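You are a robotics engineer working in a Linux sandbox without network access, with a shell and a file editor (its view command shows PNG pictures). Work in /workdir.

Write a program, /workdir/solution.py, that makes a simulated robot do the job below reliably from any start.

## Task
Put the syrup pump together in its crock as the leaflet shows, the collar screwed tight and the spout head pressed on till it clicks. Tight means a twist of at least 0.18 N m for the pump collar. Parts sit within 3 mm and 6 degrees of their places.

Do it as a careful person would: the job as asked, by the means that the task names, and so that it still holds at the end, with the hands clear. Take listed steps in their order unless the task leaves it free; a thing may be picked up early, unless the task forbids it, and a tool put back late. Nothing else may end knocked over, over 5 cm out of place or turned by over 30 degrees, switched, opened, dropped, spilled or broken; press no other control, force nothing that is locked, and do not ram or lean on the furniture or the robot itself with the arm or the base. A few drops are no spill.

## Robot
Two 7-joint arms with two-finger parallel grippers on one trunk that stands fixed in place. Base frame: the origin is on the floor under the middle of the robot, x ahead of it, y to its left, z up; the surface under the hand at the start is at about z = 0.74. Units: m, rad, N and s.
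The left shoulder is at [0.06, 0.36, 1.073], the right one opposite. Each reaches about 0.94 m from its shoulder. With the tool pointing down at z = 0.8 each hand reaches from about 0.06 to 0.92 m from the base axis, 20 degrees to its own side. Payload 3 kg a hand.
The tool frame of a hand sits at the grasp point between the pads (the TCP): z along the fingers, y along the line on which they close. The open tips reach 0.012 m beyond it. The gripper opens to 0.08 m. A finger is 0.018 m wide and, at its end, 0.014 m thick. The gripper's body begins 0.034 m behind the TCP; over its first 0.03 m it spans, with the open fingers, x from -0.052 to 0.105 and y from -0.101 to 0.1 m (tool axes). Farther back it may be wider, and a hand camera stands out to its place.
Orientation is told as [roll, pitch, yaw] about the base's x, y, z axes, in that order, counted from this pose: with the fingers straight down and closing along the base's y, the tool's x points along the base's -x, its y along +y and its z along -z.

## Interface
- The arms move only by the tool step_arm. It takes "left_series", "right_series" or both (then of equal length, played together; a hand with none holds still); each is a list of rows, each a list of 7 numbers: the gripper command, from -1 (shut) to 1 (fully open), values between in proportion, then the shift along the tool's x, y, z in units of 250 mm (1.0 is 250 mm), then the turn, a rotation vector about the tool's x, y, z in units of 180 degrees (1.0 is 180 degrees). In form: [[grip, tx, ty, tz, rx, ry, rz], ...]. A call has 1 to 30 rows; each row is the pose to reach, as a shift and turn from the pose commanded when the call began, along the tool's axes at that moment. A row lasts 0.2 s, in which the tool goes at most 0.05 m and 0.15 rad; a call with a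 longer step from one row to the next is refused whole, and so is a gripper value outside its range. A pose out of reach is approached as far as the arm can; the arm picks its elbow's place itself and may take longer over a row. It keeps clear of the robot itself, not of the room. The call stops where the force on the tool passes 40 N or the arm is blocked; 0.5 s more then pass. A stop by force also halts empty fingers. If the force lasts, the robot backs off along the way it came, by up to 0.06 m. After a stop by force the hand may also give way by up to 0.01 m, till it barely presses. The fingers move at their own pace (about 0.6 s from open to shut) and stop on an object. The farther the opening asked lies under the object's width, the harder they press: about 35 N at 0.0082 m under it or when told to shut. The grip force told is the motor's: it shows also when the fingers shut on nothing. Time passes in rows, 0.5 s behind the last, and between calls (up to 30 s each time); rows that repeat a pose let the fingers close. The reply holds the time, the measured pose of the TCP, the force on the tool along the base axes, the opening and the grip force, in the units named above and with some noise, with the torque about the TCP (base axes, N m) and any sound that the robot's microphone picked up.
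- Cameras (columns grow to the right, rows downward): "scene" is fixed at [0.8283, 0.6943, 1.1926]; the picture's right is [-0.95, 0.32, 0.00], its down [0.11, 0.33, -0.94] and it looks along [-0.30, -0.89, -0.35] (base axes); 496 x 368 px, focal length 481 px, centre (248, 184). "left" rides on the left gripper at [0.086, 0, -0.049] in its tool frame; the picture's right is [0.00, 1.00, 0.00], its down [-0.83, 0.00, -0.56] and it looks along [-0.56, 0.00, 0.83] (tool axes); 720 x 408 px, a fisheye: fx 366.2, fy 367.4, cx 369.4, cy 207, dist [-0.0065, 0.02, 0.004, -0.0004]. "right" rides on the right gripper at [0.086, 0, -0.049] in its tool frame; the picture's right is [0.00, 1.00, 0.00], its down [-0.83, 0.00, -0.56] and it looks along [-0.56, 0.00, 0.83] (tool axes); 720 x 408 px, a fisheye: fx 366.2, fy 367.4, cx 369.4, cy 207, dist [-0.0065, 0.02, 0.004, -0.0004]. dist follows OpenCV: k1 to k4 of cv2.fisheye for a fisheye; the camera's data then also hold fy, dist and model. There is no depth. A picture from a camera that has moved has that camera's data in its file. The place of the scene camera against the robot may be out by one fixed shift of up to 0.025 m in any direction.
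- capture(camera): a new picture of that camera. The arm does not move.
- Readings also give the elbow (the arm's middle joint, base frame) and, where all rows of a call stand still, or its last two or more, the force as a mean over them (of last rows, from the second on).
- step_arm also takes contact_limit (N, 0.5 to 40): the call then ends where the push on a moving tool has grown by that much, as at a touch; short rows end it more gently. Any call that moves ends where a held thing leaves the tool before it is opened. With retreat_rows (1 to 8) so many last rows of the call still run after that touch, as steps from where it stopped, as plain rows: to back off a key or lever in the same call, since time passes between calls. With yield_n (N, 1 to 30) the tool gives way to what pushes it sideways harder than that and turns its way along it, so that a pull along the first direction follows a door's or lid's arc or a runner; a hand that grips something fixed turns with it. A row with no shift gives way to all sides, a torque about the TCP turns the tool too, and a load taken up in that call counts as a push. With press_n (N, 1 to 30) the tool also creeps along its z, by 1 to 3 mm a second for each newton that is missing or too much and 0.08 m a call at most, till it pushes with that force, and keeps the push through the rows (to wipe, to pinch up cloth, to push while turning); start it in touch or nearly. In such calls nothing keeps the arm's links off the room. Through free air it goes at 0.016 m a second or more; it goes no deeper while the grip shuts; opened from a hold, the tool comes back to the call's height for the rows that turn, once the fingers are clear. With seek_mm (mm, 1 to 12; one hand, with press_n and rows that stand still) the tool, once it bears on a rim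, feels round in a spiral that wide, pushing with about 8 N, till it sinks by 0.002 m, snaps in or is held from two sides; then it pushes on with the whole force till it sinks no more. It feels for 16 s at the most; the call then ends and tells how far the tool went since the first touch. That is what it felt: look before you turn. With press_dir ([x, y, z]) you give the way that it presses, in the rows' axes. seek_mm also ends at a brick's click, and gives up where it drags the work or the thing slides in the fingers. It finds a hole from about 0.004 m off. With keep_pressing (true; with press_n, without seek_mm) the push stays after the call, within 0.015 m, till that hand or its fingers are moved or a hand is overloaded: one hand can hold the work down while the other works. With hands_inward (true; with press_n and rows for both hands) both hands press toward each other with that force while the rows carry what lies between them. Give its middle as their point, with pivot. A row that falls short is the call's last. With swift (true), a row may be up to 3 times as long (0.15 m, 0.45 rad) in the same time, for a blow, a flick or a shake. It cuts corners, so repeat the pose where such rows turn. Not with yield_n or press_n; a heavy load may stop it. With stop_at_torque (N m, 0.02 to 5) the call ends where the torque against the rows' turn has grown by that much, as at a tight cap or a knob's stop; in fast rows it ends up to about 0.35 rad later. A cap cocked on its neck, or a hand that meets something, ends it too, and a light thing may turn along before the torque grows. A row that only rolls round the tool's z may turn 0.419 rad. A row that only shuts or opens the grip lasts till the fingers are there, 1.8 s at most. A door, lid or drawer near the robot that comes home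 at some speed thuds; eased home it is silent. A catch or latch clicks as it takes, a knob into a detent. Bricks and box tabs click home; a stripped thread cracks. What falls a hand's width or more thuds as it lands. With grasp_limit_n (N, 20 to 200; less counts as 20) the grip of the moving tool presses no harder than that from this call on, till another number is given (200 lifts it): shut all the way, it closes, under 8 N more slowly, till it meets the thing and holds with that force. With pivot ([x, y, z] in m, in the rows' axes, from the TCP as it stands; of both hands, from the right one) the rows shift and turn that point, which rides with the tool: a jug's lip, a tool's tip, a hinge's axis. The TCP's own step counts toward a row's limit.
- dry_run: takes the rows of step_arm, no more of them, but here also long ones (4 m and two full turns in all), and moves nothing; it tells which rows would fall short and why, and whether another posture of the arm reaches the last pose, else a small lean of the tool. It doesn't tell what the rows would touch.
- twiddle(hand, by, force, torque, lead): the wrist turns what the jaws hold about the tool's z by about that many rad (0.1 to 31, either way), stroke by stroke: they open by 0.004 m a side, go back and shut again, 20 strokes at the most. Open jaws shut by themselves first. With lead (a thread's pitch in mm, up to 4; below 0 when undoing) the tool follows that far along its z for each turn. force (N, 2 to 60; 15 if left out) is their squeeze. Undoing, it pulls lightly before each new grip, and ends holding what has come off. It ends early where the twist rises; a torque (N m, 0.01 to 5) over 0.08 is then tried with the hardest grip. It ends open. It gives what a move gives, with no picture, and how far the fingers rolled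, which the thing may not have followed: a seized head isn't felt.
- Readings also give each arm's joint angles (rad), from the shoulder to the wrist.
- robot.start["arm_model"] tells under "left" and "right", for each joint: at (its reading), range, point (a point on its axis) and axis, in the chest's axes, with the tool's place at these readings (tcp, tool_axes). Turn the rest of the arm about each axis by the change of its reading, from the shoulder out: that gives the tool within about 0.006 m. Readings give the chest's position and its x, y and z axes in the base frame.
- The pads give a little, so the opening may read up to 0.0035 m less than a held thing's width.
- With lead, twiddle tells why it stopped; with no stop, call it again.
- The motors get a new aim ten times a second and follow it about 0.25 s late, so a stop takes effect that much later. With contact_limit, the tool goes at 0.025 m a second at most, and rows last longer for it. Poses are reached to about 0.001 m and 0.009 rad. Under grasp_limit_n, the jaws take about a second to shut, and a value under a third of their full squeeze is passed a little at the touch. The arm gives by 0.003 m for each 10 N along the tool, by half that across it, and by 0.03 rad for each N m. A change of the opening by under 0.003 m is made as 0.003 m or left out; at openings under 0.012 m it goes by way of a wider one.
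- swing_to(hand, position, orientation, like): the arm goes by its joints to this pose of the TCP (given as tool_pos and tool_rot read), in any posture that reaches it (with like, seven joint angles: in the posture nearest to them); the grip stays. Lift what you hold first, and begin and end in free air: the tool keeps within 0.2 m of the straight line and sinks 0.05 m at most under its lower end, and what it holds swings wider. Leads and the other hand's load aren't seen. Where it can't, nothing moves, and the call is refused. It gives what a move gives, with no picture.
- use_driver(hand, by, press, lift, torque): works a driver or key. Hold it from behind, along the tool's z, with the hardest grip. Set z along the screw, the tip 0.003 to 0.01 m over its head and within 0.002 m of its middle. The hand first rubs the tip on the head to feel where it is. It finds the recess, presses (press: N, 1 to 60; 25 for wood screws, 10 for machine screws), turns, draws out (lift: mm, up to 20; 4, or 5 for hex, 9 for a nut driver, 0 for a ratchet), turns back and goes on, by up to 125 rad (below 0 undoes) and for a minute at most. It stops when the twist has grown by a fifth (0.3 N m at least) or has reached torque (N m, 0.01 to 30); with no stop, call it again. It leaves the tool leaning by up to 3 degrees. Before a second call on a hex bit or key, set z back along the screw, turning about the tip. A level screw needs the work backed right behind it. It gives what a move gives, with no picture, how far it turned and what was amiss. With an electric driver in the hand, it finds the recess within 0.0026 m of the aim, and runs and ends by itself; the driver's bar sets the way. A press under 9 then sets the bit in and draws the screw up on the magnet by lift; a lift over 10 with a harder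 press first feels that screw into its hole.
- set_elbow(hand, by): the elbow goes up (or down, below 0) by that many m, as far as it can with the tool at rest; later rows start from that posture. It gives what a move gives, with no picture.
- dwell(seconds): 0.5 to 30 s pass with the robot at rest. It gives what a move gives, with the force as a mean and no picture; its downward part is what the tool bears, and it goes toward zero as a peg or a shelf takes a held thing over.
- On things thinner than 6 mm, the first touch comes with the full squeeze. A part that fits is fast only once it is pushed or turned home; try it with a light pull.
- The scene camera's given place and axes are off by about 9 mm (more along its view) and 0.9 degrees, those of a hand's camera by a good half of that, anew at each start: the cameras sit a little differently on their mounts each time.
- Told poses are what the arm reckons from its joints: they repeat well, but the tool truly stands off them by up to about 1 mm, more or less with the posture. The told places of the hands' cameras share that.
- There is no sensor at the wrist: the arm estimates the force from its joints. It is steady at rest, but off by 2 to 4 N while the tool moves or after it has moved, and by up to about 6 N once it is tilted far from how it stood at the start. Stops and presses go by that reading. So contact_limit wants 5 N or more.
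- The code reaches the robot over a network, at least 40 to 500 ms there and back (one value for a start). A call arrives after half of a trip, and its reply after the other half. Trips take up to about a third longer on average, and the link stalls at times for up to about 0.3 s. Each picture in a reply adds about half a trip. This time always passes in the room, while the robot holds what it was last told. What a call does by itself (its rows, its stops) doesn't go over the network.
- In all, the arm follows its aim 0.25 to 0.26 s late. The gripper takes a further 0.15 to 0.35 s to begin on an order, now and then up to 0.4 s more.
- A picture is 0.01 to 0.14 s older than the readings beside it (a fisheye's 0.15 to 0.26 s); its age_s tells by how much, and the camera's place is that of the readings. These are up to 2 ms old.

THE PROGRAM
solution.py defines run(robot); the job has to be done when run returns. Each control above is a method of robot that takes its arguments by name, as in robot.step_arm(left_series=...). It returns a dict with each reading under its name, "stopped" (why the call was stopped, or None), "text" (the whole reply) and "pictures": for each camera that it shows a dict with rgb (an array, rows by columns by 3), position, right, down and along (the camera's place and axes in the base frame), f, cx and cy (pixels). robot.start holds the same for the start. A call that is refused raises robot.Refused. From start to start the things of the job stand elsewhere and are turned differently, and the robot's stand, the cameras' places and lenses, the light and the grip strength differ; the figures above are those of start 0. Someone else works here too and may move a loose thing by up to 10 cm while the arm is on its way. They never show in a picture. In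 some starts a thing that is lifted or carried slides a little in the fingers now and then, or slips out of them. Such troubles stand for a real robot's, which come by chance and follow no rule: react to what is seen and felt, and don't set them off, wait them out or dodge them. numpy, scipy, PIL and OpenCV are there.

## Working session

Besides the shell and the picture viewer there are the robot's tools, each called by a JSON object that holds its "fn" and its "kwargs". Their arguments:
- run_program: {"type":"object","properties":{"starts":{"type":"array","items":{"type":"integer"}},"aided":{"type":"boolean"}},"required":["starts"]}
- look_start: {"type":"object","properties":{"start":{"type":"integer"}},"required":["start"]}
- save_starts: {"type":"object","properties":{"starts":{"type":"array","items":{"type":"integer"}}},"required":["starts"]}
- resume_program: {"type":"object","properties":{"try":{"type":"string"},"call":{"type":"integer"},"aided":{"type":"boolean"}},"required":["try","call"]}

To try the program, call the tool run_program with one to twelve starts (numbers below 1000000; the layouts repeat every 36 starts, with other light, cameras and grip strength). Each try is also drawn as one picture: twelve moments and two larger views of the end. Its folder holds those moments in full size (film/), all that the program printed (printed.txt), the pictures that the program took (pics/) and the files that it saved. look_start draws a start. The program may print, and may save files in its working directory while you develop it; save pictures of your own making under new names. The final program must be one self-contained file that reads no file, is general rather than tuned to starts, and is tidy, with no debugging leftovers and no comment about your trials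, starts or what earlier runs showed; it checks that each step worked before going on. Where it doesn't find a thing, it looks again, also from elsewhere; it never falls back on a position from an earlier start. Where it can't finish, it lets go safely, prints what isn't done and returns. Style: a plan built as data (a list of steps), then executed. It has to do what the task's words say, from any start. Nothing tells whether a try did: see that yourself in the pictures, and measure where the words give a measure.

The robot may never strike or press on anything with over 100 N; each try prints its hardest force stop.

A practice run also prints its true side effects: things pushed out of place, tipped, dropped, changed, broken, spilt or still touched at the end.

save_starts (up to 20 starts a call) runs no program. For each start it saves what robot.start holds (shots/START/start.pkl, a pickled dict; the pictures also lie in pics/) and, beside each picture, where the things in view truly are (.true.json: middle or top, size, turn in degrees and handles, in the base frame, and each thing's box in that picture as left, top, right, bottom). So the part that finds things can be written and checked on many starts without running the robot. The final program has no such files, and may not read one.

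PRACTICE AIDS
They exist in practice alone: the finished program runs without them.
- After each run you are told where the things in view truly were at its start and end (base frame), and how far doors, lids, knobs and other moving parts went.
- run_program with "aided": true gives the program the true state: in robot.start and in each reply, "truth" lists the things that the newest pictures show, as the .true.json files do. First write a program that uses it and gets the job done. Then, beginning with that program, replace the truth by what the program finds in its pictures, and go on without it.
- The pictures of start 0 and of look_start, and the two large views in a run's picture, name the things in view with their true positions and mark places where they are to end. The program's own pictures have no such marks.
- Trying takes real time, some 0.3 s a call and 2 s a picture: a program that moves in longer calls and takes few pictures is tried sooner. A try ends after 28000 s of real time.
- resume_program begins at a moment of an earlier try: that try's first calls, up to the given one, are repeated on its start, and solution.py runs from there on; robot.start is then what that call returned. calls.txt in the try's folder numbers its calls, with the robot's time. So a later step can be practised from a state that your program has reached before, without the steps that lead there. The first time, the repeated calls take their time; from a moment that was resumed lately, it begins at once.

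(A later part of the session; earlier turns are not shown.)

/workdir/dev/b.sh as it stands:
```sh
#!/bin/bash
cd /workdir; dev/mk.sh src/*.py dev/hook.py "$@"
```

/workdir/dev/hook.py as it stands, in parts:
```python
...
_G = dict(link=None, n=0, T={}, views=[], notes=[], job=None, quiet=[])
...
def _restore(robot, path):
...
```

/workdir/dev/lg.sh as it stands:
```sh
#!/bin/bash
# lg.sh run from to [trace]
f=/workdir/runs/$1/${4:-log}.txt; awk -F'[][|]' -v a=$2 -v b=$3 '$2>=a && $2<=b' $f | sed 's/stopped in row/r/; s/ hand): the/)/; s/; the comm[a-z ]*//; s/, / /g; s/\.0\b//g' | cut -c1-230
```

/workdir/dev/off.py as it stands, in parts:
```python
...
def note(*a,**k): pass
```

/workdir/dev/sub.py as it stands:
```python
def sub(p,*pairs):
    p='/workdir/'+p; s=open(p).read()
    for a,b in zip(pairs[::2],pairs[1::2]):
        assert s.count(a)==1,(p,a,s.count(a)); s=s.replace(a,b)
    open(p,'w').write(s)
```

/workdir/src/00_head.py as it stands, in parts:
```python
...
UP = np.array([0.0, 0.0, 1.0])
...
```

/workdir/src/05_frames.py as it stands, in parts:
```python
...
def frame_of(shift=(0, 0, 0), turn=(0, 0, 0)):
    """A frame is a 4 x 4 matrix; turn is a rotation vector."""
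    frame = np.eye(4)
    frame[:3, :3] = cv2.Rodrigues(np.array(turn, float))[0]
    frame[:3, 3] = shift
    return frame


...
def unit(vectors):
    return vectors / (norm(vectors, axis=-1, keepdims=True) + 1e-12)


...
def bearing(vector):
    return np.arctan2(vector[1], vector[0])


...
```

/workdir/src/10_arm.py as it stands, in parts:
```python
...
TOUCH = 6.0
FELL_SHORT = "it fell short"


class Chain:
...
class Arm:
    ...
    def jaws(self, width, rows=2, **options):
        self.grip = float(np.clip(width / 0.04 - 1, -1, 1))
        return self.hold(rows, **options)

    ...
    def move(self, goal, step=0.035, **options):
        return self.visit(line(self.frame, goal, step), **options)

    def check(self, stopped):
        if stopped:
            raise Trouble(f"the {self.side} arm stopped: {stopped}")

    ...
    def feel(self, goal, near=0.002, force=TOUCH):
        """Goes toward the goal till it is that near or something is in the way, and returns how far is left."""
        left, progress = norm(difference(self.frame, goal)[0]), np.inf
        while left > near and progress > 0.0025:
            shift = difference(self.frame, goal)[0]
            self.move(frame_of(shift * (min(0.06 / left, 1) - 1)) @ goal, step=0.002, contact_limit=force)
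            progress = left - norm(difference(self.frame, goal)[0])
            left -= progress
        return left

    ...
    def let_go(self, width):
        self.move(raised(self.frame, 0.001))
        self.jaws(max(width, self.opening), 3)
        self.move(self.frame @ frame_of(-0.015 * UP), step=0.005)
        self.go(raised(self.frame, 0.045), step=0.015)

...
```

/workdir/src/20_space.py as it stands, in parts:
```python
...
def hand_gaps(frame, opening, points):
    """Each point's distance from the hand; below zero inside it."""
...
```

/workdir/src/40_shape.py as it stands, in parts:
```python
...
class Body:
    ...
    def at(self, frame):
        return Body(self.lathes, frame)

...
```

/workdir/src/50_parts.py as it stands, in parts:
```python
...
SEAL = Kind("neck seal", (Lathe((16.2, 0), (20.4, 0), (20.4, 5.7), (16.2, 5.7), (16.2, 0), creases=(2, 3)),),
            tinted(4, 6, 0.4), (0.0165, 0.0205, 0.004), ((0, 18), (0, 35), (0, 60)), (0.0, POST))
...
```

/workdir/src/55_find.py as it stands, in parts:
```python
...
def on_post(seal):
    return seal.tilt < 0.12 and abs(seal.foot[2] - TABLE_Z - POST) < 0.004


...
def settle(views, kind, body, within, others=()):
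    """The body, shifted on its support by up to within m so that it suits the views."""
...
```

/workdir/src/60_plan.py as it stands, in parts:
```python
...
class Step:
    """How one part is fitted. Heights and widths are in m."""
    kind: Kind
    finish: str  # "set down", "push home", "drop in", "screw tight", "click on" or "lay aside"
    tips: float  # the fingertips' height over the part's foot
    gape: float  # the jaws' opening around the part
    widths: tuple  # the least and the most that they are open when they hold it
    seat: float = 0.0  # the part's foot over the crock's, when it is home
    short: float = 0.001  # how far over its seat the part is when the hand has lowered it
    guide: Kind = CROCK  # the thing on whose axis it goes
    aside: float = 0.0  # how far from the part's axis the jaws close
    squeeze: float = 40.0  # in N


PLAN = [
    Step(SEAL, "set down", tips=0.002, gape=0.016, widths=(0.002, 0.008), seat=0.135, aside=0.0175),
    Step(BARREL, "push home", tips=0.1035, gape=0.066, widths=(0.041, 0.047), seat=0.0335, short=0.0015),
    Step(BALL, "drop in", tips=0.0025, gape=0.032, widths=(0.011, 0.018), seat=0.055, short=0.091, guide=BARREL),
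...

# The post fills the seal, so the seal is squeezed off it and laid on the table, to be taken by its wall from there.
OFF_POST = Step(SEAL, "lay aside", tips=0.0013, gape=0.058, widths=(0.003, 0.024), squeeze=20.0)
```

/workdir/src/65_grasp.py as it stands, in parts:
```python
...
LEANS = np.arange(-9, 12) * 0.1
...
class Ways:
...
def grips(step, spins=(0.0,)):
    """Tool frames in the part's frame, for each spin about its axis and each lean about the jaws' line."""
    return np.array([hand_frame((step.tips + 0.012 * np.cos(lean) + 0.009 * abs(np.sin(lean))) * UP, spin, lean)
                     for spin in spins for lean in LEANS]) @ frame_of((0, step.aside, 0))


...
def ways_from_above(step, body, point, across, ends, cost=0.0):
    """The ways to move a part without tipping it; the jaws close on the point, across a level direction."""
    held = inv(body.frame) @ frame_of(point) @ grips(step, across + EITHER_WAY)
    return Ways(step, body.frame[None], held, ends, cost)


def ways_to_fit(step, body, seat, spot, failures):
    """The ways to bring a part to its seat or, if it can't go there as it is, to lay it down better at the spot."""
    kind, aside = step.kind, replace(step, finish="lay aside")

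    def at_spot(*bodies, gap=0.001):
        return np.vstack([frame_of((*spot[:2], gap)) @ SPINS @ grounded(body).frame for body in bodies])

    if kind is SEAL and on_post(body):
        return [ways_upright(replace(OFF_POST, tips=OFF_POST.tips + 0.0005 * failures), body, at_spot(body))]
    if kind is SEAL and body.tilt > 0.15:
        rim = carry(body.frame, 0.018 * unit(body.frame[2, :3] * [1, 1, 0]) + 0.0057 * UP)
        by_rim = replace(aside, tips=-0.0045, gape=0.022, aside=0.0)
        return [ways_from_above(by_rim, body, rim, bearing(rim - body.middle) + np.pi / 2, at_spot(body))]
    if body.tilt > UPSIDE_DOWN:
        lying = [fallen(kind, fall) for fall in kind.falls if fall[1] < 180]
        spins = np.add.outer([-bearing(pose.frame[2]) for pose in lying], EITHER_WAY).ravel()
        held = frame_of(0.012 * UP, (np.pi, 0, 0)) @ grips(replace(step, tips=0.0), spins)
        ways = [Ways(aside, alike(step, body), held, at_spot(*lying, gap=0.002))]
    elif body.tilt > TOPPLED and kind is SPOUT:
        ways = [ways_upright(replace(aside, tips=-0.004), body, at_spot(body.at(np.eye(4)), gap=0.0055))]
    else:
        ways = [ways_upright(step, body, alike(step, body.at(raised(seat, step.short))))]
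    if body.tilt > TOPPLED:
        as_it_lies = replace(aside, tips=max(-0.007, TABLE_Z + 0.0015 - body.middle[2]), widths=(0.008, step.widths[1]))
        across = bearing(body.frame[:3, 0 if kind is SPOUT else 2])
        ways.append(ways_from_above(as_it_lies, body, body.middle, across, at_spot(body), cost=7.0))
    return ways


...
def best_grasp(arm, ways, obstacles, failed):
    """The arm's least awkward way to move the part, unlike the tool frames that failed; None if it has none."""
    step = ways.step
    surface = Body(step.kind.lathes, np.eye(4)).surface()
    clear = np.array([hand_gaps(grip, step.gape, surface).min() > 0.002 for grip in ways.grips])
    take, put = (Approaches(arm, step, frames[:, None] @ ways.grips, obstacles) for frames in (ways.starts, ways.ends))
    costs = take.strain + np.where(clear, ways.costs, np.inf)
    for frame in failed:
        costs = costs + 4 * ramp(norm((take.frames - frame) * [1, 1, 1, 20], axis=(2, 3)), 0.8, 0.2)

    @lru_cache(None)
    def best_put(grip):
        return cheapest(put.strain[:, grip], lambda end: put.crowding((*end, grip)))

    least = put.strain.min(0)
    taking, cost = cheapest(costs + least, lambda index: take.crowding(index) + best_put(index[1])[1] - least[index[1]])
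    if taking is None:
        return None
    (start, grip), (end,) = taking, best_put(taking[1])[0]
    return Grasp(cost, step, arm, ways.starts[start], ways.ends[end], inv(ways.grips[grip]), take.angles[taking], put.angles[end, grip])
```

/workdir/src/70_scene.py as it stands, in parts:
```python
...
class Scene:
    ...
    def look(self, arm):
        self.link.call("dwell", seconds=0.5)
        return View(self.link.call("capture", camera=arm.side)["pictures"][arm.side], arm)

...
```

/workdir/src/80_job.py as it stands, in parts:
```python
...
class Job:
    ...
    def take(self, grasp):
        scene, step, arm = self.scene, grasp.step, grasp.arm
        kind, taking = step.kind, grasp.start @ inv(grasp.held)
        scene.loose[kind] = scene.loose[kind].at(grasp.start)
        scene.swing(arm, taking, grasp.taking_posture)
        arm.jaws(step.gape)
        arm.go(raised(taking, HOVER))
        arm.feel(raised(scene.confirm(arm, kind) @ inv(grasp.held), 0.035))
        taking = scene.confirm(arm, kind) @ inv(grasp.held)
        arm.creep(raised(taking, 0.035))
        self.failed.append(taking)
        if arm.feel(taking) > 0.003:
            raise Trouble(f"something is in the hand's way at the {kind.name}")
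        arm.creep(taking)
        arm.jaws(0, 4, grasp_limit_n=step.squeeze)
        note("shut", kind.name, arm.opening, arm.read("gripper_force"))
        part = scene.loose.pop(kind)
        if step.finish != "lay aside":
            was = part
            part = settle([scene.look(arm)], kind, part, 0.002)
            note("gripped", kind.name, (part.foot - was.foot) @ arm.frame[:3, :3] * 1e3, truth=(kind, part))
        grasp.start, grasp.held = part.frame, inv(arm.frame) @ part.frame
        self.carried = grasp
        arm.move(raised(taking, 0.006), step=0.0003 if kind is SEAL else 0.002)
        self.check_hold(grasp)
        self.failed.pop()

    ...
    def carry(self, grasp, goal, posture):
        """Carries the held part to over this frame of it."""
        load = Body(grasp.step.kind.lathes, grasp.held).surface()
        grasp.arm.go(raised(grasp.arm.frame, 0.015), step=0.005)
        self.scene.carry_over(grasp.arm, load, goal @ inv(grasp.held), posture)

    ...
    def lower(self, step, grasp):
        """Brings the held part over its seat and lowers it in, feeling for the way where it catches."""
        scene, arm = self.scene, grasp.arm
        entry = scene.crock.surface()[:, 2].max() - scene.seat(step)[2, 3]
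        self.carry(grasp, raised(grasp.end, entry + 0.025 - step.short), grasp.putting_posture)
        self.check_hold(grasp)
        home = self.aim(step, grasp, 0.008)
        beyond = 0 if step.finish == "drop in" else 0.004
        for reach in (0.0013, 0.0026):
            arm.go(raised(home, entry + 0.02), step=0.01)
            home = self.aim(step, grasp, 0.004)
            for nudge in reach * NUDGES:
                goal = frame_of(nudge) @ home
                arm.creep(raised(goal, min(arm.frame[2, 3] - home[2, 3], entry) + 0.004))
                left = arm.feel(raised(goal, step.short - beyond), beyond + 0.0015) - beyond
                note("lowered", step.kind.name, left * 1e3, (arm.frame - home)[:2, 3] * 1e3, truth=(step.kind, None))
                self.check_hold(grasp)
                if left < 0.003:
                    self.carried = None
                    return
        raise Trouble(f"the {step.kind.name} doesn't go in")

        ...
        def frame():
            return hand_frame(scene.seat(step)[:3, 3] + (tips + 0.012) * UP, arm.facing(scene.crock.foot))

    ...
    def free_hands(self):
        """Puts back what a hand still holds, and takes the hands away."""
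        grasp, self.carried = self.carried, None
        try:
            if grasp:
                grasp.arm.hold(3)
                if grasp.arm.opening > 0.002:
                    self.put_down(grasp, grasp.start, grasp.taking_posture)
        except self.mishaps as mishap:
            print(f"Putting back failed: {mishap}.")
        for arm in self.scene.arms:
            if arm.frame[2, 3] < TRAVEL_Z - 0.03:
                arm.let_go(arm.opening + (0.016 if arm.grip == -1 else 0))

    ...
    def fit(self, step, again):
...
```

```bash
cd /workdir; cat dev/sub.py; python3 - <<'E'
import sys; sys.path.insert(0,'dev')
from sub import sub
sub('src/60_plan.py',
'''    squeeze: float = 40.0  # in N
''','''    clasp: float = 0.0  # the opening asked for to hold it; more than the gape takes it from inside
    squeeze: float = 40.0  # in N
    push: float = TOUCH  # in N, the most with which it is lowered
''',
'''tips=0.002, gape=0.016, widths=(0.002, 0.008), seat=0.135, aside=0.0175),''','''tips=0.002, gape=0.0, widths=(0.001, 0.008), seat=0.135, short=0.0, clasp=0.02),''',
'''seat=0.0335, short=0.0015),''','''seat=0.0335, short=0.0015, push=15.0),''',
'''# The post fills the seal, so the seal is squeezed off it and laid on the table, to be taken by its wall from there.
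''','''# The seal stays round only if it is held from inside. The post fills it, so it is first squeezed off and laid on the table.
''',
'''widths=(0.003, 0.024), squeeze=20.0)
''','''widths=(0.003, 0.024), squeeze=20.0)
BY_WALL = Step(SEAL, "lay aside", tips=-0.0045, gape=0.022, widths=(0.002, 0.008))
''')
sub('src/65_grasp.py',
'''for spin in spins for lean in LEANS]) @ frame_of((0, step.aside, 0))''','''for spin in spins for lean in ([0.0] if step.clasp else LEANS)])''',
'''    if kind is SEAL and body.tilt > 0.15:
        rim = carry(body.frame, 0.018 * unit(body.frame[2, :3] * [1, 1, 0]) + 0.0057 * UP)
        by_rim = replace(aside, tips=-0.0045, gape=0.022, aside=0.0)
        return [ways_from_above(by_rim, body, rim, bearing(rim - body.middle) + np.pi / 2, at_spot(body))]
''','''    if kind is SEAL and body.tilt > 0.15:
        rim = carry(body.frame, 0.018 * unit(body.frame[2, :3] * [1, 1, 0]) + 0.0057 * UP)
        return [ways_from_above(BY_WALL, body, rim, bearing(rim - body.middle) + np.pi / 2, at_spot(body))]
''',
'''np.array([hand_gaps(grip, step.gape, surface).min() > 0.002 for grip in ways.grips])''','''np.array([step.clasp or hand_gaps(grip, step.gape, surface).min() > 0.002 for grip in ways.grips], bool)''')
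sub('src/60_plan.py','''    aside: float = 0.0  # how far from the part's axis the jaws close
''','')
sub('src/10_arm.py',
'''            self.move(frame_of(shift * (min(0.06 / left, 1) - 1)) @ goal, step=0.002, contact_limit=force)
''','''            stopped = self.move(frame_of(shift * (min(0.06 / left, 1) - 1)) @ goal, step=0.002, contact_limit=force)
            self.check(SLIPPED in (stopped or "") and stopped)
''',
'''FELL_SHORT = "it fell short"
''','''FELL_SHORT = "it fell short"
SLIPPED = "left the tool"
''',
'''        self.jaws(max(width, self.opening), 3)
''','''        self.jaws(width, 3)
''')
sub('src/80_job.py',
'''arm.jaws(0, 4, grasp_limit_n=step.squeeze)
        note("shut"''','''arm.jaws(step.clasp, 4, grasp_limit_n=step.squeeze)
        note("shut"''',
'''        if step.finish != "lay aside":
            was = part
''','''        if step.clasp:
            note("inside grip", (settle([scene.look(arm)], kind, part, 0.002).foot - carry(arm.frame, grasp.held[:3, 3])) @ arm.frame[:3, :3] * 1e3, truth=(kind, part))
            part = part.at(arm.frame @ grasp.held)
        elif step.finish != "lay aside":
            was = part
''',
'''step=0.0003 if kind is SEAL else 0.002)''','''step=0.0003 if kind is SEAL and on_post(part) else 0.002)''',
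'''beyond + 0.0015) - beyond''','''beyond + 0.0015, step.push) - beyond''',
'''                if grasp.arm.opening > 0.002:''','''                if grasp.arm.opening > 0.002 and abs(grasp.arm.opening - grasp.step.clasp) > 0.002:''')
E
cat > dev/r1.py <<'E'
def run(robot):
    J, again = _restore(robot, '/workdir/runs/041_start11/state_115.pkl')
    J.to_do = J.to_do[:2]
    try:
        J.fit(J.to_do[0], False); J.to_do.pop(0); J.fit(J.to_do[0], False)
    except Trouble as e: note('TROUBLE', e)
    finally: _pk.dump(dict(views=_G['views'], mounts={a.side: a.mount for a in J.scene.arms}, notes=_G['notes']), open('views.pkl', 'wb'))
E
dev/b.sh dev/r1.py; ls runs/041_start11; sed -n 113,118p runs/041_start11/calls.txt | cut -c1-150
```

```text
def sub(p,*pairs):
    p='/workdir/'+p; s=open(p).read()
    for a,b in zip(pairs[::2],pairs[1::2]):
        assert s.count(a)==1,(p,a,s.count(a)); s=s.replace(a,b)
    open(p,'w').write(s)
calls.txt
film
film.png
log.txt
pics
printed.txt
solution.py
state_115.pkl
state_205.pkl
state_331.pkl
state_439.pkl
state_546.pkl
state_653.pkl
state_761.pkl
trace.txt
views.pkl
113 146.7 s step_arm
114 147.8 s dwell
115 147.9 s capture
116 158.7 s step_arm
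117 162.2 s swing_to
118 164.9 s swing_to
```

{"fn": "resume_program", "kwargs": {"try": "041_start11", "call": 115, "aided": true}}

```text
start 11: the program ran to its end; ended at 186 s after 20 calls; force stops 0; side effects: none; picture: runs/042_start11/film.png
truly, at the start (base frame, m): neck seal middle [0.552, 0.03, 0.759], turned -120.0 degrees; pump barrel middle [0.744, 0.281, 0.796], turned -80.0 degrees; valve ball middle [0.493, 0.186, 0.748], turned -55.0 degrees; pump spring middle [0.579, 0.251, 0.765], turned 97.0 degrees; pump plunger middle [0.547, -0.06, 0.779], turned -84.0 degrees; portion ring middle [0.452, 0.065, 0.747], turned -145.0 degrees; pump collar middle [0.465, -0.169, 0.752], turned 163.0 degrees; spout head middle [0.53, -0.338, 0.755], turned 81.0 degrees; syrup crock middle [0.65, -0.1, 0.809], turned -90.0 degrees; valve rest middle [0.568, 0.058, 0.75], turned -120.0 degrees; drying block middle [0.67, 0.105, 0.765], turned -90.0 degrees; syrup pump leaflet middle [0.924, -0.182, 0.873], turned -80.0 degrees; teal muesli card middle [0.512, 0.415, 0.771], turned -90.0 degrees; orange granola card middle [0.468, 0.415, 0.771], turned -90.0 degrees; card holder middle [0.49, 0.415, 0.751], turned -90.0 degrees; hopper seal middle [0.608, 0.416, 0.747], turned -90.0 degrees
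truly, at the end (base frame, m): neck seal middle [0.588, -0.057, 0.76], turned -18.0 degrees; pump barrel middle [0.744, 0.281, 0.796], turned -80.0 degrees; valve ball middle [0.493, 0.186, 0.748], turned -55.0 degrees; pump spring middle [0.579, 0.251, 0.765], turned 97.0 degrees; pump plunger middle [0.547, -0.061, 0.779], turned -84.0 degrees; portion ring middle [0.452, 0.065, 0.747], turned -145.0 degrees; pump collar middle [0.465, -0.169, 0.752], turned 163.0 degrees; spout head middle [0.53, -0.338, 0.755], turned 81.0 degrees; valve rest middle [0.568, 0.059, 0.75], turned -120.0 degrees; drying block middle [0.67, 0.105, 0.765], turned -90.0 degrees; syrup crock middle [0.65, -0.1, 0.809], turned -90.0 degrees; orange granola card middle [0.468, 0.415, 0.771], turned -90.0 degrees; teal muesli card middle [0.512, 0.415, 0.771], turned -90.0 degrees; wheel knob middle [0.5, 0.528, 0.75], turned -90.0 degrees; card holder middle [0.49, 0.415, 0.751], turned -90.0 degrees; hopper seal middle [0.608, 0.416, 0.747], turned -90.0 degrees
[20|186|v1] TROUBLE the fingers don't hold the neck seal
```

```bash
cd /workdir; dev/lg.sh 042_start11 0 30; dev/lg.sh 042_start11 12 30 trace; dev/lg.sh 041_start11 128 137 trace
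```

```text
[0|148|v-1] STEP neck seal False
[0|148|v-1] grasp neck seal lay aside right 0.6002 0 0
[7|162|v0] confirm neck seal 0.9186 [0.5522 0.0301 0.756] || T [0.552 0.03 0.759] tilt 0 yaw -120 z [0.756 0.762] err [0.2 0.1 0]
[10|170|v1] confirm neck seal 0.8192 [0.5518 0.0296 0.756] || T [0.552 0.03 0.759] tilt 0 yaw -120 z [0.756 0.762] err [-0.2 -0.4 0]
[18|182|v1] shut neck seal 0.0394 18.1
[19|185|v1] MOVED neck seal [0.552 0.03 0.759] [0.563 -0.049 0.76] 91
[19|185|v1]   stop step_arm r 12 (right) held thing left the toolNone [0.5515 0.0294 0.7734] [-0.5 -0.4 0.5] 0.0114
[20|186|v1] MOVED neck seal [0.563 -0.049 0.76] [0.588 -0.057 0.76] 90
[20|186|v1] holds neck seal 0
[20|186|v1] TROUBLE the fingers don't hold the neck seal
[12|171.6] step_arm 1  r [0.5518 0.0289 0.804] [0 0.002 1.178] [-0.3 -0.2 0] 0.058 0 Mz -0.14   T [0.552 0.03 0.759] 0 -120
[13|172.5] step_arm 1  r [0.5518 0.0301 0.804] [-0.002 -0.008 1.178] [-0.4 -0.8 -1.1] 0.058 0 Mz -0.15   T [0.552 0.03 0.759] 0 -120
[14|176.8] step_arm 18 contact_limit=6 r [0.5519 0.0294 0.77] [0 0.002 1.178] [0.2 -0.1 -0.4] 0.058 0 Mz 0.11   T [0.552 0.03 0.759] 0 -120
[15|177.7] step_arm 1  r [0.5517 0.0297 0.7689] [0 0.002 1.178] [0.4 -0.4 -0.2] 0.058 0.1 Mz 0.09   T [0.552 0.03 0.759] 0 -120
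[16|178.5] step_arm 1  r [0.5517 0.0297 0.769] [0 0.002 1.178] [0.4 -0.5 -0.2] 0.058 0 Mz 0.09   T [0.552 0.03 0.759] 0 -120
[17|179.4] step_arm 1  r [0.5517 0.0297 0.769] [0 0.002 1.178] [0.4 -0.4 -0.2] 0.058 0.1 Mz 0.1   T [0.552 0.03 0.759] 0 -120
[18|181.8] step_arm 4 grasp_limit_n=20 r [0.5516 0.0288 0.7695] [0.006 -0.003 1.18] [-0.2 -0.7 -0.8] 0.0394 18.1 Mz 0.02   T [0.552 0.03 0.759] 0 -120
[19|184.8] step_arm 20  r [0.5515 0.0294 0.7734] [-0.002 -0.004 1.18] [-0.5 -0.4 0.5] 0.0114 0 Mz -0.1 r 12 (right) held thing left the tool  T [0.563 -0.049 0.76] 91 -16
[20|186] step_arm 3  r [0.5514 0.0295 0.7734] [0 -0.004 1.18] [-0.1 0.1 0.5] 0 1.2 Mz -0.01   T [0.588 -0.057 0.76] 90 -18
[128|180.2] step_arm 1  r [0.5526 0.0297 0.8047] [0 0.004 1.178] [-0.3 -0.1 0.2] 0.058 0.1 Mz 0.05   T [0.552 0.03 0.759] 0 -120
[129|184.8] step_arm 18 contact_limit=6 r [0.5521 0.0298 0.7698] [0 -0.005 1.178] [-0.7 0.7 0.4] 0.058 0.1 Mz 0.15   T [0.552 0.03 0.759] 0 -120
[130|186] step_arm 1  r [0.5521 0.03 0.7686] [0 -0.005 1.178] [-0.1 -0.1 -0.4] 0.058 0 Mz 0.17   T [0.552 0.03 0.759] 0 -120
[131|187.1] step_arm 1  r [0.552 0.0298 0.7695] [0 0.002 1.187] [-0.2 -0.3 -0.8] 0.058 0.1 Mz 0.18   T [0.552 0.03 0.759] 0 -120
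[132|188.3] step_arm 1  r [0.552 0.0298 0.7695] [0 0.003 1.178] [0 -0.4 -0.3] 0.058 0 Mz 0.24   T [0.552 0.03 0.759] 0 -120
[133|191.1] step_arm 4 grasp_limit_n=20 r [0.552 0.0298 0.7695] [0 0.003 1.178] [-0.1 -0.2 -0.2] 0.0393 17.4 Mz 0.25   T [0.552 0.03 0.759] 0 -120
[134|194.7] step_arm 20  r [0.5521 0.0295 0.7734] [0 0.002 1.176] [-1.1 0 0.9] 0.0192 4.7 Mz 0.11 r 14 (right) force on the tool passed  T [0.552 0.03 0.766] 9 -127
[135|196.8] step_arm 3  r [0.5521 0.0296 0.7737] [0 0 1.176] [-0.5 0 0.2] 0.0179 19.2 Mz 0.18   T [0.552 0.03 0.766] 10 -127
[136|198.6] step_arm 4  r [0.5518 0.0296 0.7881] [0 0 1.176] [-0.9 0 -1] 0.0179 19.4 Mz 0.08   T [0.552 0.03 0.781] 10 -127
[137|202.6] step_arm 13  r [0.5349 -0.245 0.9351] [0.002 0.007 1.835] [0.6 0.5 -0.4] 0.0179 20.2 Mz -0.07   T [0.535 -0.244 0.928] 9 -89
```

```bash
cd /workdir; ls old dev | tr '\n' ' '; ls runs | tr '\n' ' '; grep -l -i "seal" runs/0[0-2]*/printed.txt | head -40 | tr '\n' ' '
```

```text
dev: b.sh cam.py dsheet.py f0.py f1.py f2.py f3.py g1.py hook.py lay.py lg.sh m1.py mk.sh mounts.pkl off.py r1.py s1.py sh.py shapes.py sheet.py sift.py slips.py sub.py t1.py t10.py t11.py t12.py t13.py t14.py t15.py t16.py t17.py t18.py t19.py t2.py t20.py t21.py t3.py t4.py t5.py t6.py t7.py t8.py t9.py true.py v.py v2.py v3.py v4.py x1.py x2.py  old: aid.py base0.py base1.py c1.py c2.py e1.py e2.py e3.py e4.py e5.py e6.py e7.py e8.py e9.py off1.py src1 take.py 002_start1 004_start4 005_start4 006_start4 007_start4 008_start4 009_start4 010_start0 011_start0 012_start0 013_start27 013_start7 014_start27 015_start27 016_start27 017_start27 018_start27 019_start27 020_start27 021_start27 022_start0 022_start32 023_start12 023_start13 023_start18 023_start2 023_start22 023_start24 023_start32 023_start34 023_start5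 023_start6 023_start7 023_start8 024_start11 024_start21 024_start29 025_start29 026_start4 027_start24 028_start24 029_start24 030_start22 032_start0 032_start27 033_start0 033_start1 033_start27 033_start3 033_start4 033_start9 034_start4 035_start4 036_start4 037_start4 038_start4 039_start12 039_start2 039_start5 039_start7 040_start0 040_start1 040_start3 040_start9 041_start10 041_start11 041_start12 041_start13 041_start14 041_start15 041_start2 041_start22 041_start5 041_start6 041_start7 041_start8 042_start11 runs/005_start4/printed.txt runs/007_start4/printed.txt runs/008_start4/printed.txt runs/009_start4/printed.txt runs/010_start0/printed.txt runs/011_start0/printed.txt runs/012_start0/printed.txt runs/013_start27/printed.txt runs/013_start7/printed.txt runs/014_start27/printed.txt runs/024_start11/printed.txt runs/024_start21/printed.txt runs/024_start29/printed.txt 
```

View /workdir/runs/042_start11/film.png

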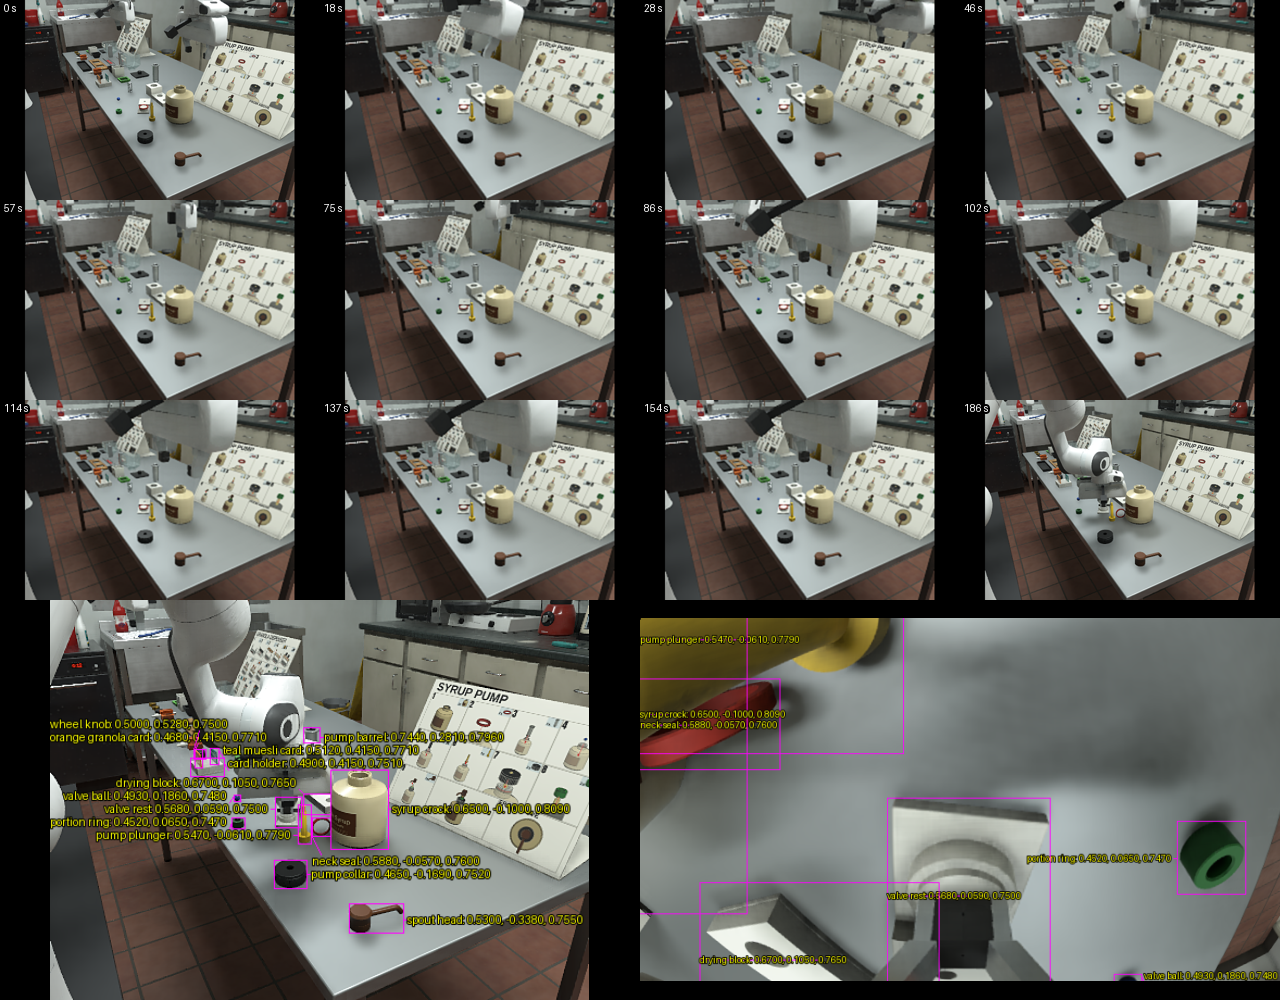

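```bash
cd /workdir; for r in 005_start4 007_start4 008_start4 009_start4 014_start27 024_start11 025_start29 035_start4 036_start4 037_start4 038_start4; do echo "== $r $(wc -l < runs/$r/printed.txt)"; grep -i -v "^$" runs/$r/printed.txt | head -14 | cut -c1-170; done; cat dev/x1.py dev/x2.py | head -70
```

```text
== 005_start4 15
[{'name': 'neck seal', 'centre': [0.489, 0.115, 0.759], 'size': [0.041, 0.041, 0.006], 'yaw': -79.0, 'tilt': 0, 'foot_top_z': [0.756, 0.762]}, {'name': 'pump barrel', 'ce
barrel side None [0.3948, 0.3508, 0.889]
barrel top None [0.5091, 0.3517, 0.8991]
seal top stopped in row 4 (left hand): the force on the tool passed its limit at 352 N (the readings are from after the stop); the commanded pose is now the measured one 
plunger side None [0.3811, 0.1237, 0.8566]
plunger top None [0.4255, 0.0632, 0.8404]
crock side None [0.5013, 0.0002, 0.9484]
crock top None [0.592, -0.0006, 0.8933]
crock mid None [0.5629, 0.0007, 0.9291]
collar top stopped in row 4 (right hand): the force on the tool passed its limit at 101 N (the readings are from after the stop); the commanded pose is now the measured o
ring top None [0.4869, -0.2143, 0.7804]
ring side None [0.4351, -0.2136, 0.8115]
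spout top None [0.5786, -0.2417, 0.8032]
spout side None [0.5374, -0.2742, 0.8311]
== 007_start4 38
[4.7] watch p=[0.55, -0.1306, 0.9844] r=[-0.002, -0.67, 1.574] F=[-1.5, 0.7, 1.2] M=[0.05, -0.25, -0.18] w=0.0799 g=0.0
taken
[7.4] over p=[0.4893, 0.1152, 0.9498] r=[0.003, -0.002, -0.896] F=[1.0, 2.1, 0.2] M=[-0.23, 0.1, 0.14] w=0.0799 g=0.0
[9.3] jaw p=[0.4892, 0.1154, 0.9499] r=[0.002, -0.002, -0.896] F=[0.7, 2.1, 0.3] M=[-0.22, 0.08, 0.13] w=0.0599 g=0.1
[10.8] low p=[0.4891, 0.1152, 0.8005] r=[0.002, -0.002, -0.896] F=[-0.6, 0.1, -0.3] M=[-0.03, -0.06, 0.08] w=0.0599 g=0.1
   truth seal0 neck seal [0.489, 0.115, 0.759] tilt 0 yaw -79.0 [0.756, 0.762] [0.041, 0.041, 0.006]
[11.9] fine p=[0.489, 0.1149, 0.7999] r=[0.002, -0.002, -0.904] F=[-0.3, 1.1, 1.1] M=[-0.19, -0.08, 0.01] w=0.0599 g=0.1
[0.4889 0.1148 0.7995]
[12.8] fine p=[0.4892, 0.1148, 0.7998] r=[0.0, 0.007, -0.904] F=[-0.7, 0.1, 0.5] M=[0.05, -0.06, 0.14] w=0.0599 g=0.0
[0.4889 0.1149 0.7996]
[13.7] fine p=[0.4889, 0.1151, 0.7997] r=[-0.007, -0.005, -0.895] F=[1.2, 0.2, -0.7] M=[0.0, 0.17, 0.15] w=0.0599 g=0.1
[0.4887 0.1151 0.7998]
[14.6] 0.3mm p=[0.489, 0.115, 0.7998] r=[-0.005, -0.005, -0.895] F=[1.3, 0.2, -0.8] M=[-0.01, 0.17, 0.15] w=0.0599 g=0.1
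[15.5] 0.3mm p=[0.489, 0.115, 0.7998] r=[-0.005, -0.005, -0.895] F=[1.2, 0.1, -0.7] M=[0.02, 0.16, 0.14] w=0.0599 g=0.1
== 008_start4 15
[12.5] down p=[0.4895, 0.1151, 0.7684] r=[0.0, 0.003, -0.995] F=[0.0, 0.7, -0.8] M=[-0.07, -0.01, 0.14] w=0.0599 g=0.1
[15.6] jaw 0.039 p=[0.4891, 0.1154, 0.7688] r=[0.0, 0.003, -0.995] F=[-0.5, -0.6, -0.3] M=[0.11, -0.11, 0.16] w=0.0392 g=31.4 stopped in row 4 (left hand): the held thing
   truth seal_39 neck seal [0.49, 0.115, 0.759] tilt 0 yaw -79.0 [0.756, 0.762] [0.041, 0.041, 0.006]
[17.8] jaw 0.036 p=[0.4891, 0.1154, 0.7688] r=[0.0, 0.003, -0.995] F=[-0.7, -0.5, -0.1] M=[0.09, -0.14, 0.15] w=0.0392 g=18.0
   truth seal_36 neck seal [0.49, 0.115, 0.759] tilt 0 yaw -79.0 [0.756, 0.762] [0.041, 0.041, 0.006]
[19.1] lift p=[0.4891, 0.1155, 0.7786] r=[0.0, 0.003, -0.995] F=[1.5, -0.1, -1.0] M=[-0.07, 0.13, 0.08] w=0.034 g=0.3 stopped in row 3 (left hand): the held thing left th
   truth seal2 neck seal [0.49, 0.115, 0.762] tilt 1 yaw -80.0 [0.759, 0.766] [0.041, 0.041, 0.006]
[22.6] over crock p=[0.5499, -0.0005, 0.9296] r=[0.002, 0.005, -1.004] F=[-0.3, -1.5, -1.6] M=[0.2, 0.04, 0.16] w=0.037 g=0.0
   truth seal3 neck seal [0.49, 0.115, 0.759] tilt 0 yaw -81.0 [0.756, 0.762] [0.041, 0.041, 0.006]
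[23.8] near p=[0.5498, -0.0006, 0.8952] r=[0.002, 0.002, -1.003] F=[0.1, -0.8, -0.1] M=[0.09, 0.12, 0.11] w=0.037 g=0.1
   truth seal4 neck seal [0.49, 0.115, 0.759] tilt 0 yaw -81.0 [0.756, 0.762] [0.041, 0.041, 0.006]
[26.8] touch p=[0.5496, 0.0001, 0.8902] r=[0.0, 0.002, -1.003] F=[0.8, 0.6, -0.3] M=[0.05, 0.12, 0.15] w=0.037 g=0.0 stopped in row 10 (left hand): the force on the tool 
   truth seal5 neck seal [0.49, 0.115, 0.759] tilt 0 yaw -81.0 [0.756, 0.762] [0.041, 0.041, 0.006]
[29.2] open p=[0.5497, -0.0, 0.8901] r=[0.002, 0.002, -1.003] F=[0.9, 0.7, -0.3] M=[0.06, 0.13, 0.15] w=0.0551 g=0.1
== 009_start4 27
[11.0] down p=[0.4887, 0.115, 0.7686] r=[0.002, 0.003, -1.004] F=[0.0, -0.5, -0.2] M=[0.11, 0.0, 0.1] w=0.0599 g=0.1
[12.9] jaw p=[0.4886, 0.1152, 0.7687] r=[0.002, 0.003, -1.004] F=[0.2, -0.4, -0.2] M=[0.11, 0.0, 0.09] w=0.0389 g=29.6
[14.9] lift p=[0.4888, 0.115, 0.7731] r=[0.002, 0.002, -0.995] F=[1.3, -0.5, -2.0] M=[0.18, 0.14, 0.0] w=0.0297 g=0.5 stopped in row 2 (left hand): the held thing left th
   truth lift0 neck seal [0.489, 0.116, 0.764] tilt 0 yaw -73.0 [0.761, 0.767] [0.041, 0.041, 0.006]
[16.2] lift p=[0.4888, 0.115, 0.7758] r=[0.002, 0.002, -0.995] F=[-0.9, -0.7, -1.6] M=[0.12, -0.01, 0.15] w=0.03 g=1.0
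   truth lift1 neck seal [0.489, 0.116, 0.764] tilt 2 yaw -72.0 [0.76, 0.767] [0.041, 0.041, 0.006]
[17.6] lift p=[0.4888, 0.1148, 0.7796] r=[0.002, 0.002, -0.995] F=[-0.4, 0.0, -0.8] M=[0.05, -0.1, 0.07] w=0.0297 g=0.3
   truth lift2 neck seal [0.487, 0.115, 0.761] tilt 9 yaw -70.0 [0.755, 0.768] [0.041, 0.041, 0.006]
[19.0] lift p=[0.4887, 0.1148, 0.7822] r=[0.002, 0.002, -0.995] F=[1.4, -0.1, -1.2] M=[0.11, 0.17, -0.02] w=0.0297 g=0.1
   truth lift3 neck seal [0.489, 0.116, 0.759] tilt 0 yaw -70.0 [0.756, 0.762] [0.041, 0.041, 0.006]
[20.8] jaw 0.026 p=[0.4887, 0.1148, 0.7822] r=[0.002, 0.002, -0.995] F=[1.3, -0.1, -1.2] M=[0.12, 0.17, -0.01] w=0.0257 g=0.0
   truth seal_26 neck seal [0.489, 0.116, 0.759] tilt 0 yaw -70.0 [0.756, 0.762] [0.041, 0.041, 0.006]
[22.6] jaw 0.022 p=[0.4887, 0.1148, 0.7822] r=[0.002, 0.002, -0.995] F=[1.2, 0.0, -1.1] M=[0.11, 0.16, -0.03] w=0.0216 g=0.1
   truth seal_22 neck seal [0.489, 0.116, 0.759] tilt 0 yaw -70.0 [0.756, 0.762] [0.041, 0.041, 0.006]
== 014_start27 44
   T w0 neck seal [0.637, 0.0, 0.879] tilt 0 yaw -131.0 [0.875, 0.882]
choose pump barrel left [ 0.73    0.154   0.8555  0.      0.     -0.2983] clear 0.0407
   T rrel_0 pump barrel [0.73, 0.154, 0.796] tilt 0 yaw 41.0 [0.74, 0.852]
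[46] shut p=[0.7302, 0.1544, 0.8556] F=[-1.1, -1.2, -0.2] Mz=0.14 w=0.0445 g=27.9
   T rrel_1 pump barrel [0.73, 0.154, 0.816] tilt 0 yaw 41.0 [0.76, 0.872]
   T b2 pump barrel [0.636, 0.0, 0.94] tilt 0 yaw 26.0 [0.884, 0.996]
[55] in p=[0.636, 0.0002, 0.9399] F=[0.0, -2.1, 0.3] Mz=0.26 w=0.0445 g=28.3
   T b3 pump barrel [0.636, -0.001, 0.88] tilt 0 yaw 26.0 [0.824, 0.936]
[59] in p=[0.6367, 0.0001, 0.8904] F=[0.2, -1.7, 0.3] Mz=0.17 w=0.0445 g=28.6 stopped in row 13 (left hand): the force on the tool changed by as much as was asked; the co
   T b4 pump barrel [0.637, -0.001, 0.83] tilt 0 yaw 26.0 [0.774, 0.887]
   T b5 neck seal [0.637, 0.0, 0.879] tilt 0 yaw -131.0 [0.875, 0.882]
   T b5 pump barrel [0.637, 0.0, 0.83] tilt 0 yaw 26.0 [0.773, 0.886]
choose valve ball left [ 0.502   0.066   0.7535  0.      0.     -0.587 ] clear 0.0391
   T ball_0 valve ball [0.502, 0.066, 0.748] tilt 0 yaw -25.0 [0.74, 0.756]
== 024_start11 0
neck seal 9; pump barrel 11; valve ball 12; pump spring 11; pump plunger 9; portion ring 12; pump collar 11; spout head 12; 
== 025_start29 15
step_arm dt 1.8 [ 0.4822  0.1501  1.0483  0.     -0.52   -3.1502] [-0.878, 1.211, 1.754, 1.918, -0.7, 1.847, -1.991] [0.3079, 0.5321, 1.198] | None | [] []
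dry_run dt 0.0 [ 0.4822  0.1501  1.0483  0.     -0.52   -3.1502] None None | None | [] []
step_arm dt 4.7 [ 0.4145  0.1109  1.0483 -0.004  -0.52   -0.602 ] [-1.864, 0.642, 2.375, 2.768, -0.92, 0.478, 0.654] [0.0742, 0.512, 1.3619] | None | [] []
step_arm dt 3.0 [ 0.3782  0.0887  1.0508  0.005  -0.518   0.808 ] [-1.939, 0.332, 2.857, 2.484, -0.656, 1.176, 2.07] [0.0722, 0.3936, 1.398] | None | [] []
aim [ 0.371  0.085  1.05   0.    -0.523  1.05 ]
step_arm dt 1.2 [ 0.3782  0.0889  1.051   0.005  -0.518   0.808 ] [-1.937, 0.333, 2.857, 2.484, -0.658, 1.176, 2.07] [0.0722, 0.395, 1.3982] | None | [] []
set_elbow dt 0.9 [ 0.3782  0.0889  1.051   0.005  -0.518   0.808 ] [-1.937, 0.333, 2.857, 2.484, -0.658, 1.176, 2.07] [0.0722, 0.395, 1.3982] | None | [] []
step_arm dt 1.2 [ 0.3782  0.0889  1.051   0.005  -0.518   0.808 ] [-1.937, 0.333, 2.857, 2.484, -0.658, 1.176, 2.07] [0.0722, 0.395, 1.3982] | None | [] []
swing_to dt 5.4 [ 0.3802  0.5001  1.1198 -0.003   0.     -0.002 ] [-0.415, -0.66, 0.002, 2.559, 0.003, 1.243, -0.417] [-0.0569, 0.3081, 1.3731] | None | [] []
step_arm dt 1.1 [ 0.3802  0.4999  1.1198 -0.002   0.      0.    ] [-0.415, -0.66, 0.002, 2.559, 0.003, 1.243, -0.415] [-0.0569, 0.3081, 1.3731] | None | [] []
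step_arm dt 3.4 [ 0.8079  0.4997  1.1199 -0.002   0.      0.    ] [-0.209, 0.974, 0.087, 0.435, -0.072, 1.735, -0.171] [0.3622, 0.417, 1.183] | None | [] []
aim [0.95 0.5  1.12 0.   0.   0.  ]
step_arm dt 1.2 [ 0.8078  0.4998  1.12   -0.002   0.      0.    ] [-0.209, 0.97, 0.087, 0.44, -0.072, 1.733, -0.171] [0.362, 0.417, 1.184] | None | [] []
step_arm dt 3.6 [ 0.4887  0.4993  1.1195 -0.002   0.      0.    ] [-0.349, -0.326, 0.031, 2.293, 0.012, 1.176, -0.325] [0.0391, 0.35, 1.399] | None | [] []
== 035_start4 11
down 0.7672 w 0.0581 g 0.1 Fz 0.5 [0.489, 0.115, 0.759] 0 [0.756, 0.762] [0.483, 0.146, 0.75] None
shut 0.7673 w 0.04 g 18.4 Fz 0.6 [0.49, 0.115, 0.759] 0 [0.756, 0.762] [0.483, 0.146, 0.75] None
up1 0.7685 w 0.04 g 17.3 Fz -1.7 [0.489, 0.114, 0.76] 1 [0.757, 0.763] [0.483, 0.146, 0.75] None
up2 0.7702 w 0.0297 g 18.6 Fz -0.4 [0.49, 0.116, 0.764] 0 [0.761, 0.767] [0.483, 0.147, 0.751] None
hold 0.7702 w 0.0297 g 18.9 Fz -0.1 [0.49, 0.116, 0.764] 0 [0.761, 0.767] [0.483, 0.147, 0.751] None
up40 0.8081 w 0.0297 g 19.1 Fz -1.2 [0.49, 0.117, 0.801] 11 [0.793, 0.809] [0.482, 0.145, 0.782] None
w0.02 0.8081 w 0.0297 g 18.3 Fz -1.4 [0.49, 0.117, 0.801] 12 [0.793, 0.809] [0.482, 0.144, 0.782] None
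w0.024 0.8081 w 0.0297 g 18.8 Fz -1.2 [0.49, 0.117, 0.801] 12 [0.793, 0.809] [0.482, 0.144, 0.782] None
w0.028 0.8081 w 0.0297 g 18.9 Fz -1.3 [0.49, 0.118, 0.801] 12 [0.793, 0.809] [0.482, 0.144, 0.782] None
w0.032 0.8083 w 0.0324 g 0.1 Fz -0.4 [0.534, 0.156, 0.756] 135 [0.736, 0.776] [0.479, 0.141, 0.75] None
w0.036 0.8082 w 0.0365 g 0.0 Fz -0.4 [0.534, 0.156, 0.756] 135 [0.736, 0.776] [0.479, 0.141, 0.75] None
== 036_start4 3
-0.5: (tip0.2 w40 z0 t0 r0) pop(tip5.2 w20 z5 t0 r0) end(tip18.5 w18 z19 t0 r0)
-1.5: (tip-1.9 w40 z0 t0 r1) pop(tip1.3 w30 z5 t2 r1) ease(tip1.3 w34 z4 t9 r0) up(tip5.8 w34 z4 t10 r0) end(tip20.2 w15 z2 t19 r0)
not seated {'name': 'neck seal', 'centre': [0.488, 0.109, 0.758], 'size': [0.041, 0.041, 0.006], 'yaw': -90.0, 'tilt': 29, 'foot_top_z': [0.746, 0.771]}
== 037_start4 3
0.5 20 20: (tip0.7 w40 z0 t0 r0) pop(tip20.4 w28 z2 t7 r0) end(tip20.3 w0 z0 t0 r0)
0.5 20 40: (tip0.6 w39 z0 t1 r0) pop(tip19.6 w0 z1 t19 r0) end(tip19.7 w0 z-1 t29 r0)
not seated [0.496, 0.114, 0.758] 29
== 038_start4 3
2 0.3 20: (tip2.4 w39 z0 t0 r0) pop(tip6.2 w24 z5 t0 r0) end(tip19.8 w18 z19 t0 r0)
1.5 0.3 20: (tip1.4 w40 z0 t0 r0) pop(tip5.3 w24 z7 t5 r0) end(tip20.0 w18 z20 t2 r0)
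2.5 0.3 20: (tip2.8 w39 z0 t0 r0) pop(tip6.2 w20 z-2 t34 r0) end(tip20.3 w6 z13 t27 r0)
def run(robot):
    link = Link(robot); _G['link'] = link
    link.readings['arm_model'] = _pk.load(open('/workdir/shots/4/start.pkl', 'rb'))['arm_model']
    arm = min((Arm(link, s) for s in ('left', 'right')), key=lambda a: a.frame[2, 3]); arm.grip = 0.058 / 0.04 - 1
    arm.hold(1); rng = np.random.default_rng(1)
    def st():
        t = _G['T']['neck seal']; return f"(tip{(arm.frame[2, 3] - 0.768) * 1e3:.1f} w{arm.opening * 1e3:.0f} z{(t['centre'][2] - 0.759) * 1e3:.0f} t{t['tilt']} r{(_G['T']['valve rest']['centre'][2] - 0.75) * 1e3:.0f})"
    home = arm.frame
    global note
    note = lambda *a, **k: None
    for tips, speed, force in TRIALS:
        t = _G['T']['neck seal']
        if t['tilt'] > 3 or t['centre'][2] > 0.7605: print('not seated', t['centre'], t['tilt']); break
        g = home.copy(); g[:3, 3] = [*(t['centre'][:2] + rng.uniform(-0.0005, 0.0005, 2)), 0.768]
        arm.creep(raised(g, 0.012)); arm.creep(raised(g, tips / 1e3)); s = f'{tips} {speed} {force}: '
        arm.jaws(0, 4, grasp_limit_n=force); s += st()
        arm.move(raised(g, 0.007), step=speed / 1e3); s += ' pop' + st()
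        arm.hold(3)
        if arm.opening < 0.024: arm.move(raised(g, 0.02), step=0.005)
        s += ' end' + st()
        print(s)
        t = _G['T']['neck seal']
        if t['centre'][2] > 0.768:
            if t['tilt'] > 15 and t['tilt'] < 165: break
            g[:2, 3] += np.array(_G['T']['valve rest']['centre'][:2]) + Rotation.from_euler('z', _G['T']['valve rest']['yaw'], degrees=True).apply([0.032, 0, 0])[:2] - t['centre'][:2]
            arm.creep(raised(g, 0.02 - (t['centre'][2] - 0.7645))); arm.jaws(0.03, 3)
        arm.jaws(0.058, 4)
TRIALS = [(2, 0.3, 20), (1.5, 0.3, 20), (2.5, 0.3, 20)] * 4
def run(robot):
    job = Job(robot); scene = job.scene
    job.prepare(); rng = np.random.default_rng(int(scene.crock.foot[0] * 1e6))
    out = []
    for step in [PLAN[k] for k in (2, 8, 7, 6, 5, 4, 3)]:
        job.to_do = [step]
        try:
            t = _G['T'][_KN[step.kind.name]]
            if step.kind not in scene.loose or norm(np.array(t['centre'][:2]) - scene.loose[step.kind].foot[:2]) > 0.035: continue
            grasp = job.take(step, scene.seat(step), []); arm = grasp.arm
            home = raised(scene.seat(step, grasp.spin) @ inv(grasp.held), 0.178 - step.seat)
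            was = arm.follow
            def follow(frames):
                k = int(len(frames) * rng.uniform(0.1, 0.8)) + 1; frames = frames[:k + 2][:30]; start = arm.frame
                rows = [[arm.grip if i < k - 2 else float(step.gape / 0.04 - 1), *map(float, s @ start[:3, :3] / 0.25), *map(float, t / np.pi)] for i, (s, t) in enumerate(difference(start, f) for f in frames)]
                job.link.call('step_arm', **{arm.side + '_series': rows})
            arm.follow = follow
            scene.carry_over(arm, home, grasp.putting_posture); arm.follow = was
            p = arm.frame[:3, 3]; arm.jaws(0.08); arm.rise(); job.link.call('dwell', seconds=3); scene.look(arm)
            t = _G['T'][_KN[step.kind.name]]; out.append(f"{step.kind.name[:5]} z{p[2] - 0.74:.2f} d{norm(p[:2] - t['centre'][:2]):.2f} t{t['tilt']} z{t['centre'][2]}")
        except Trouble as e:
            note('TROUBLE', e)
            for arm in scene.arms: arm.jaws(0.08); arm.rise()
    print('; '.join(out))
    note('final sweep')
    for arm in scene.arms: scene.sweep(arm)
    _pk.dump(dict(views=_G['views'], mounts={a.side: a.mount for a in scene.arms}, notes=_G['notes']), open('views.pkl', 'wb'))
```

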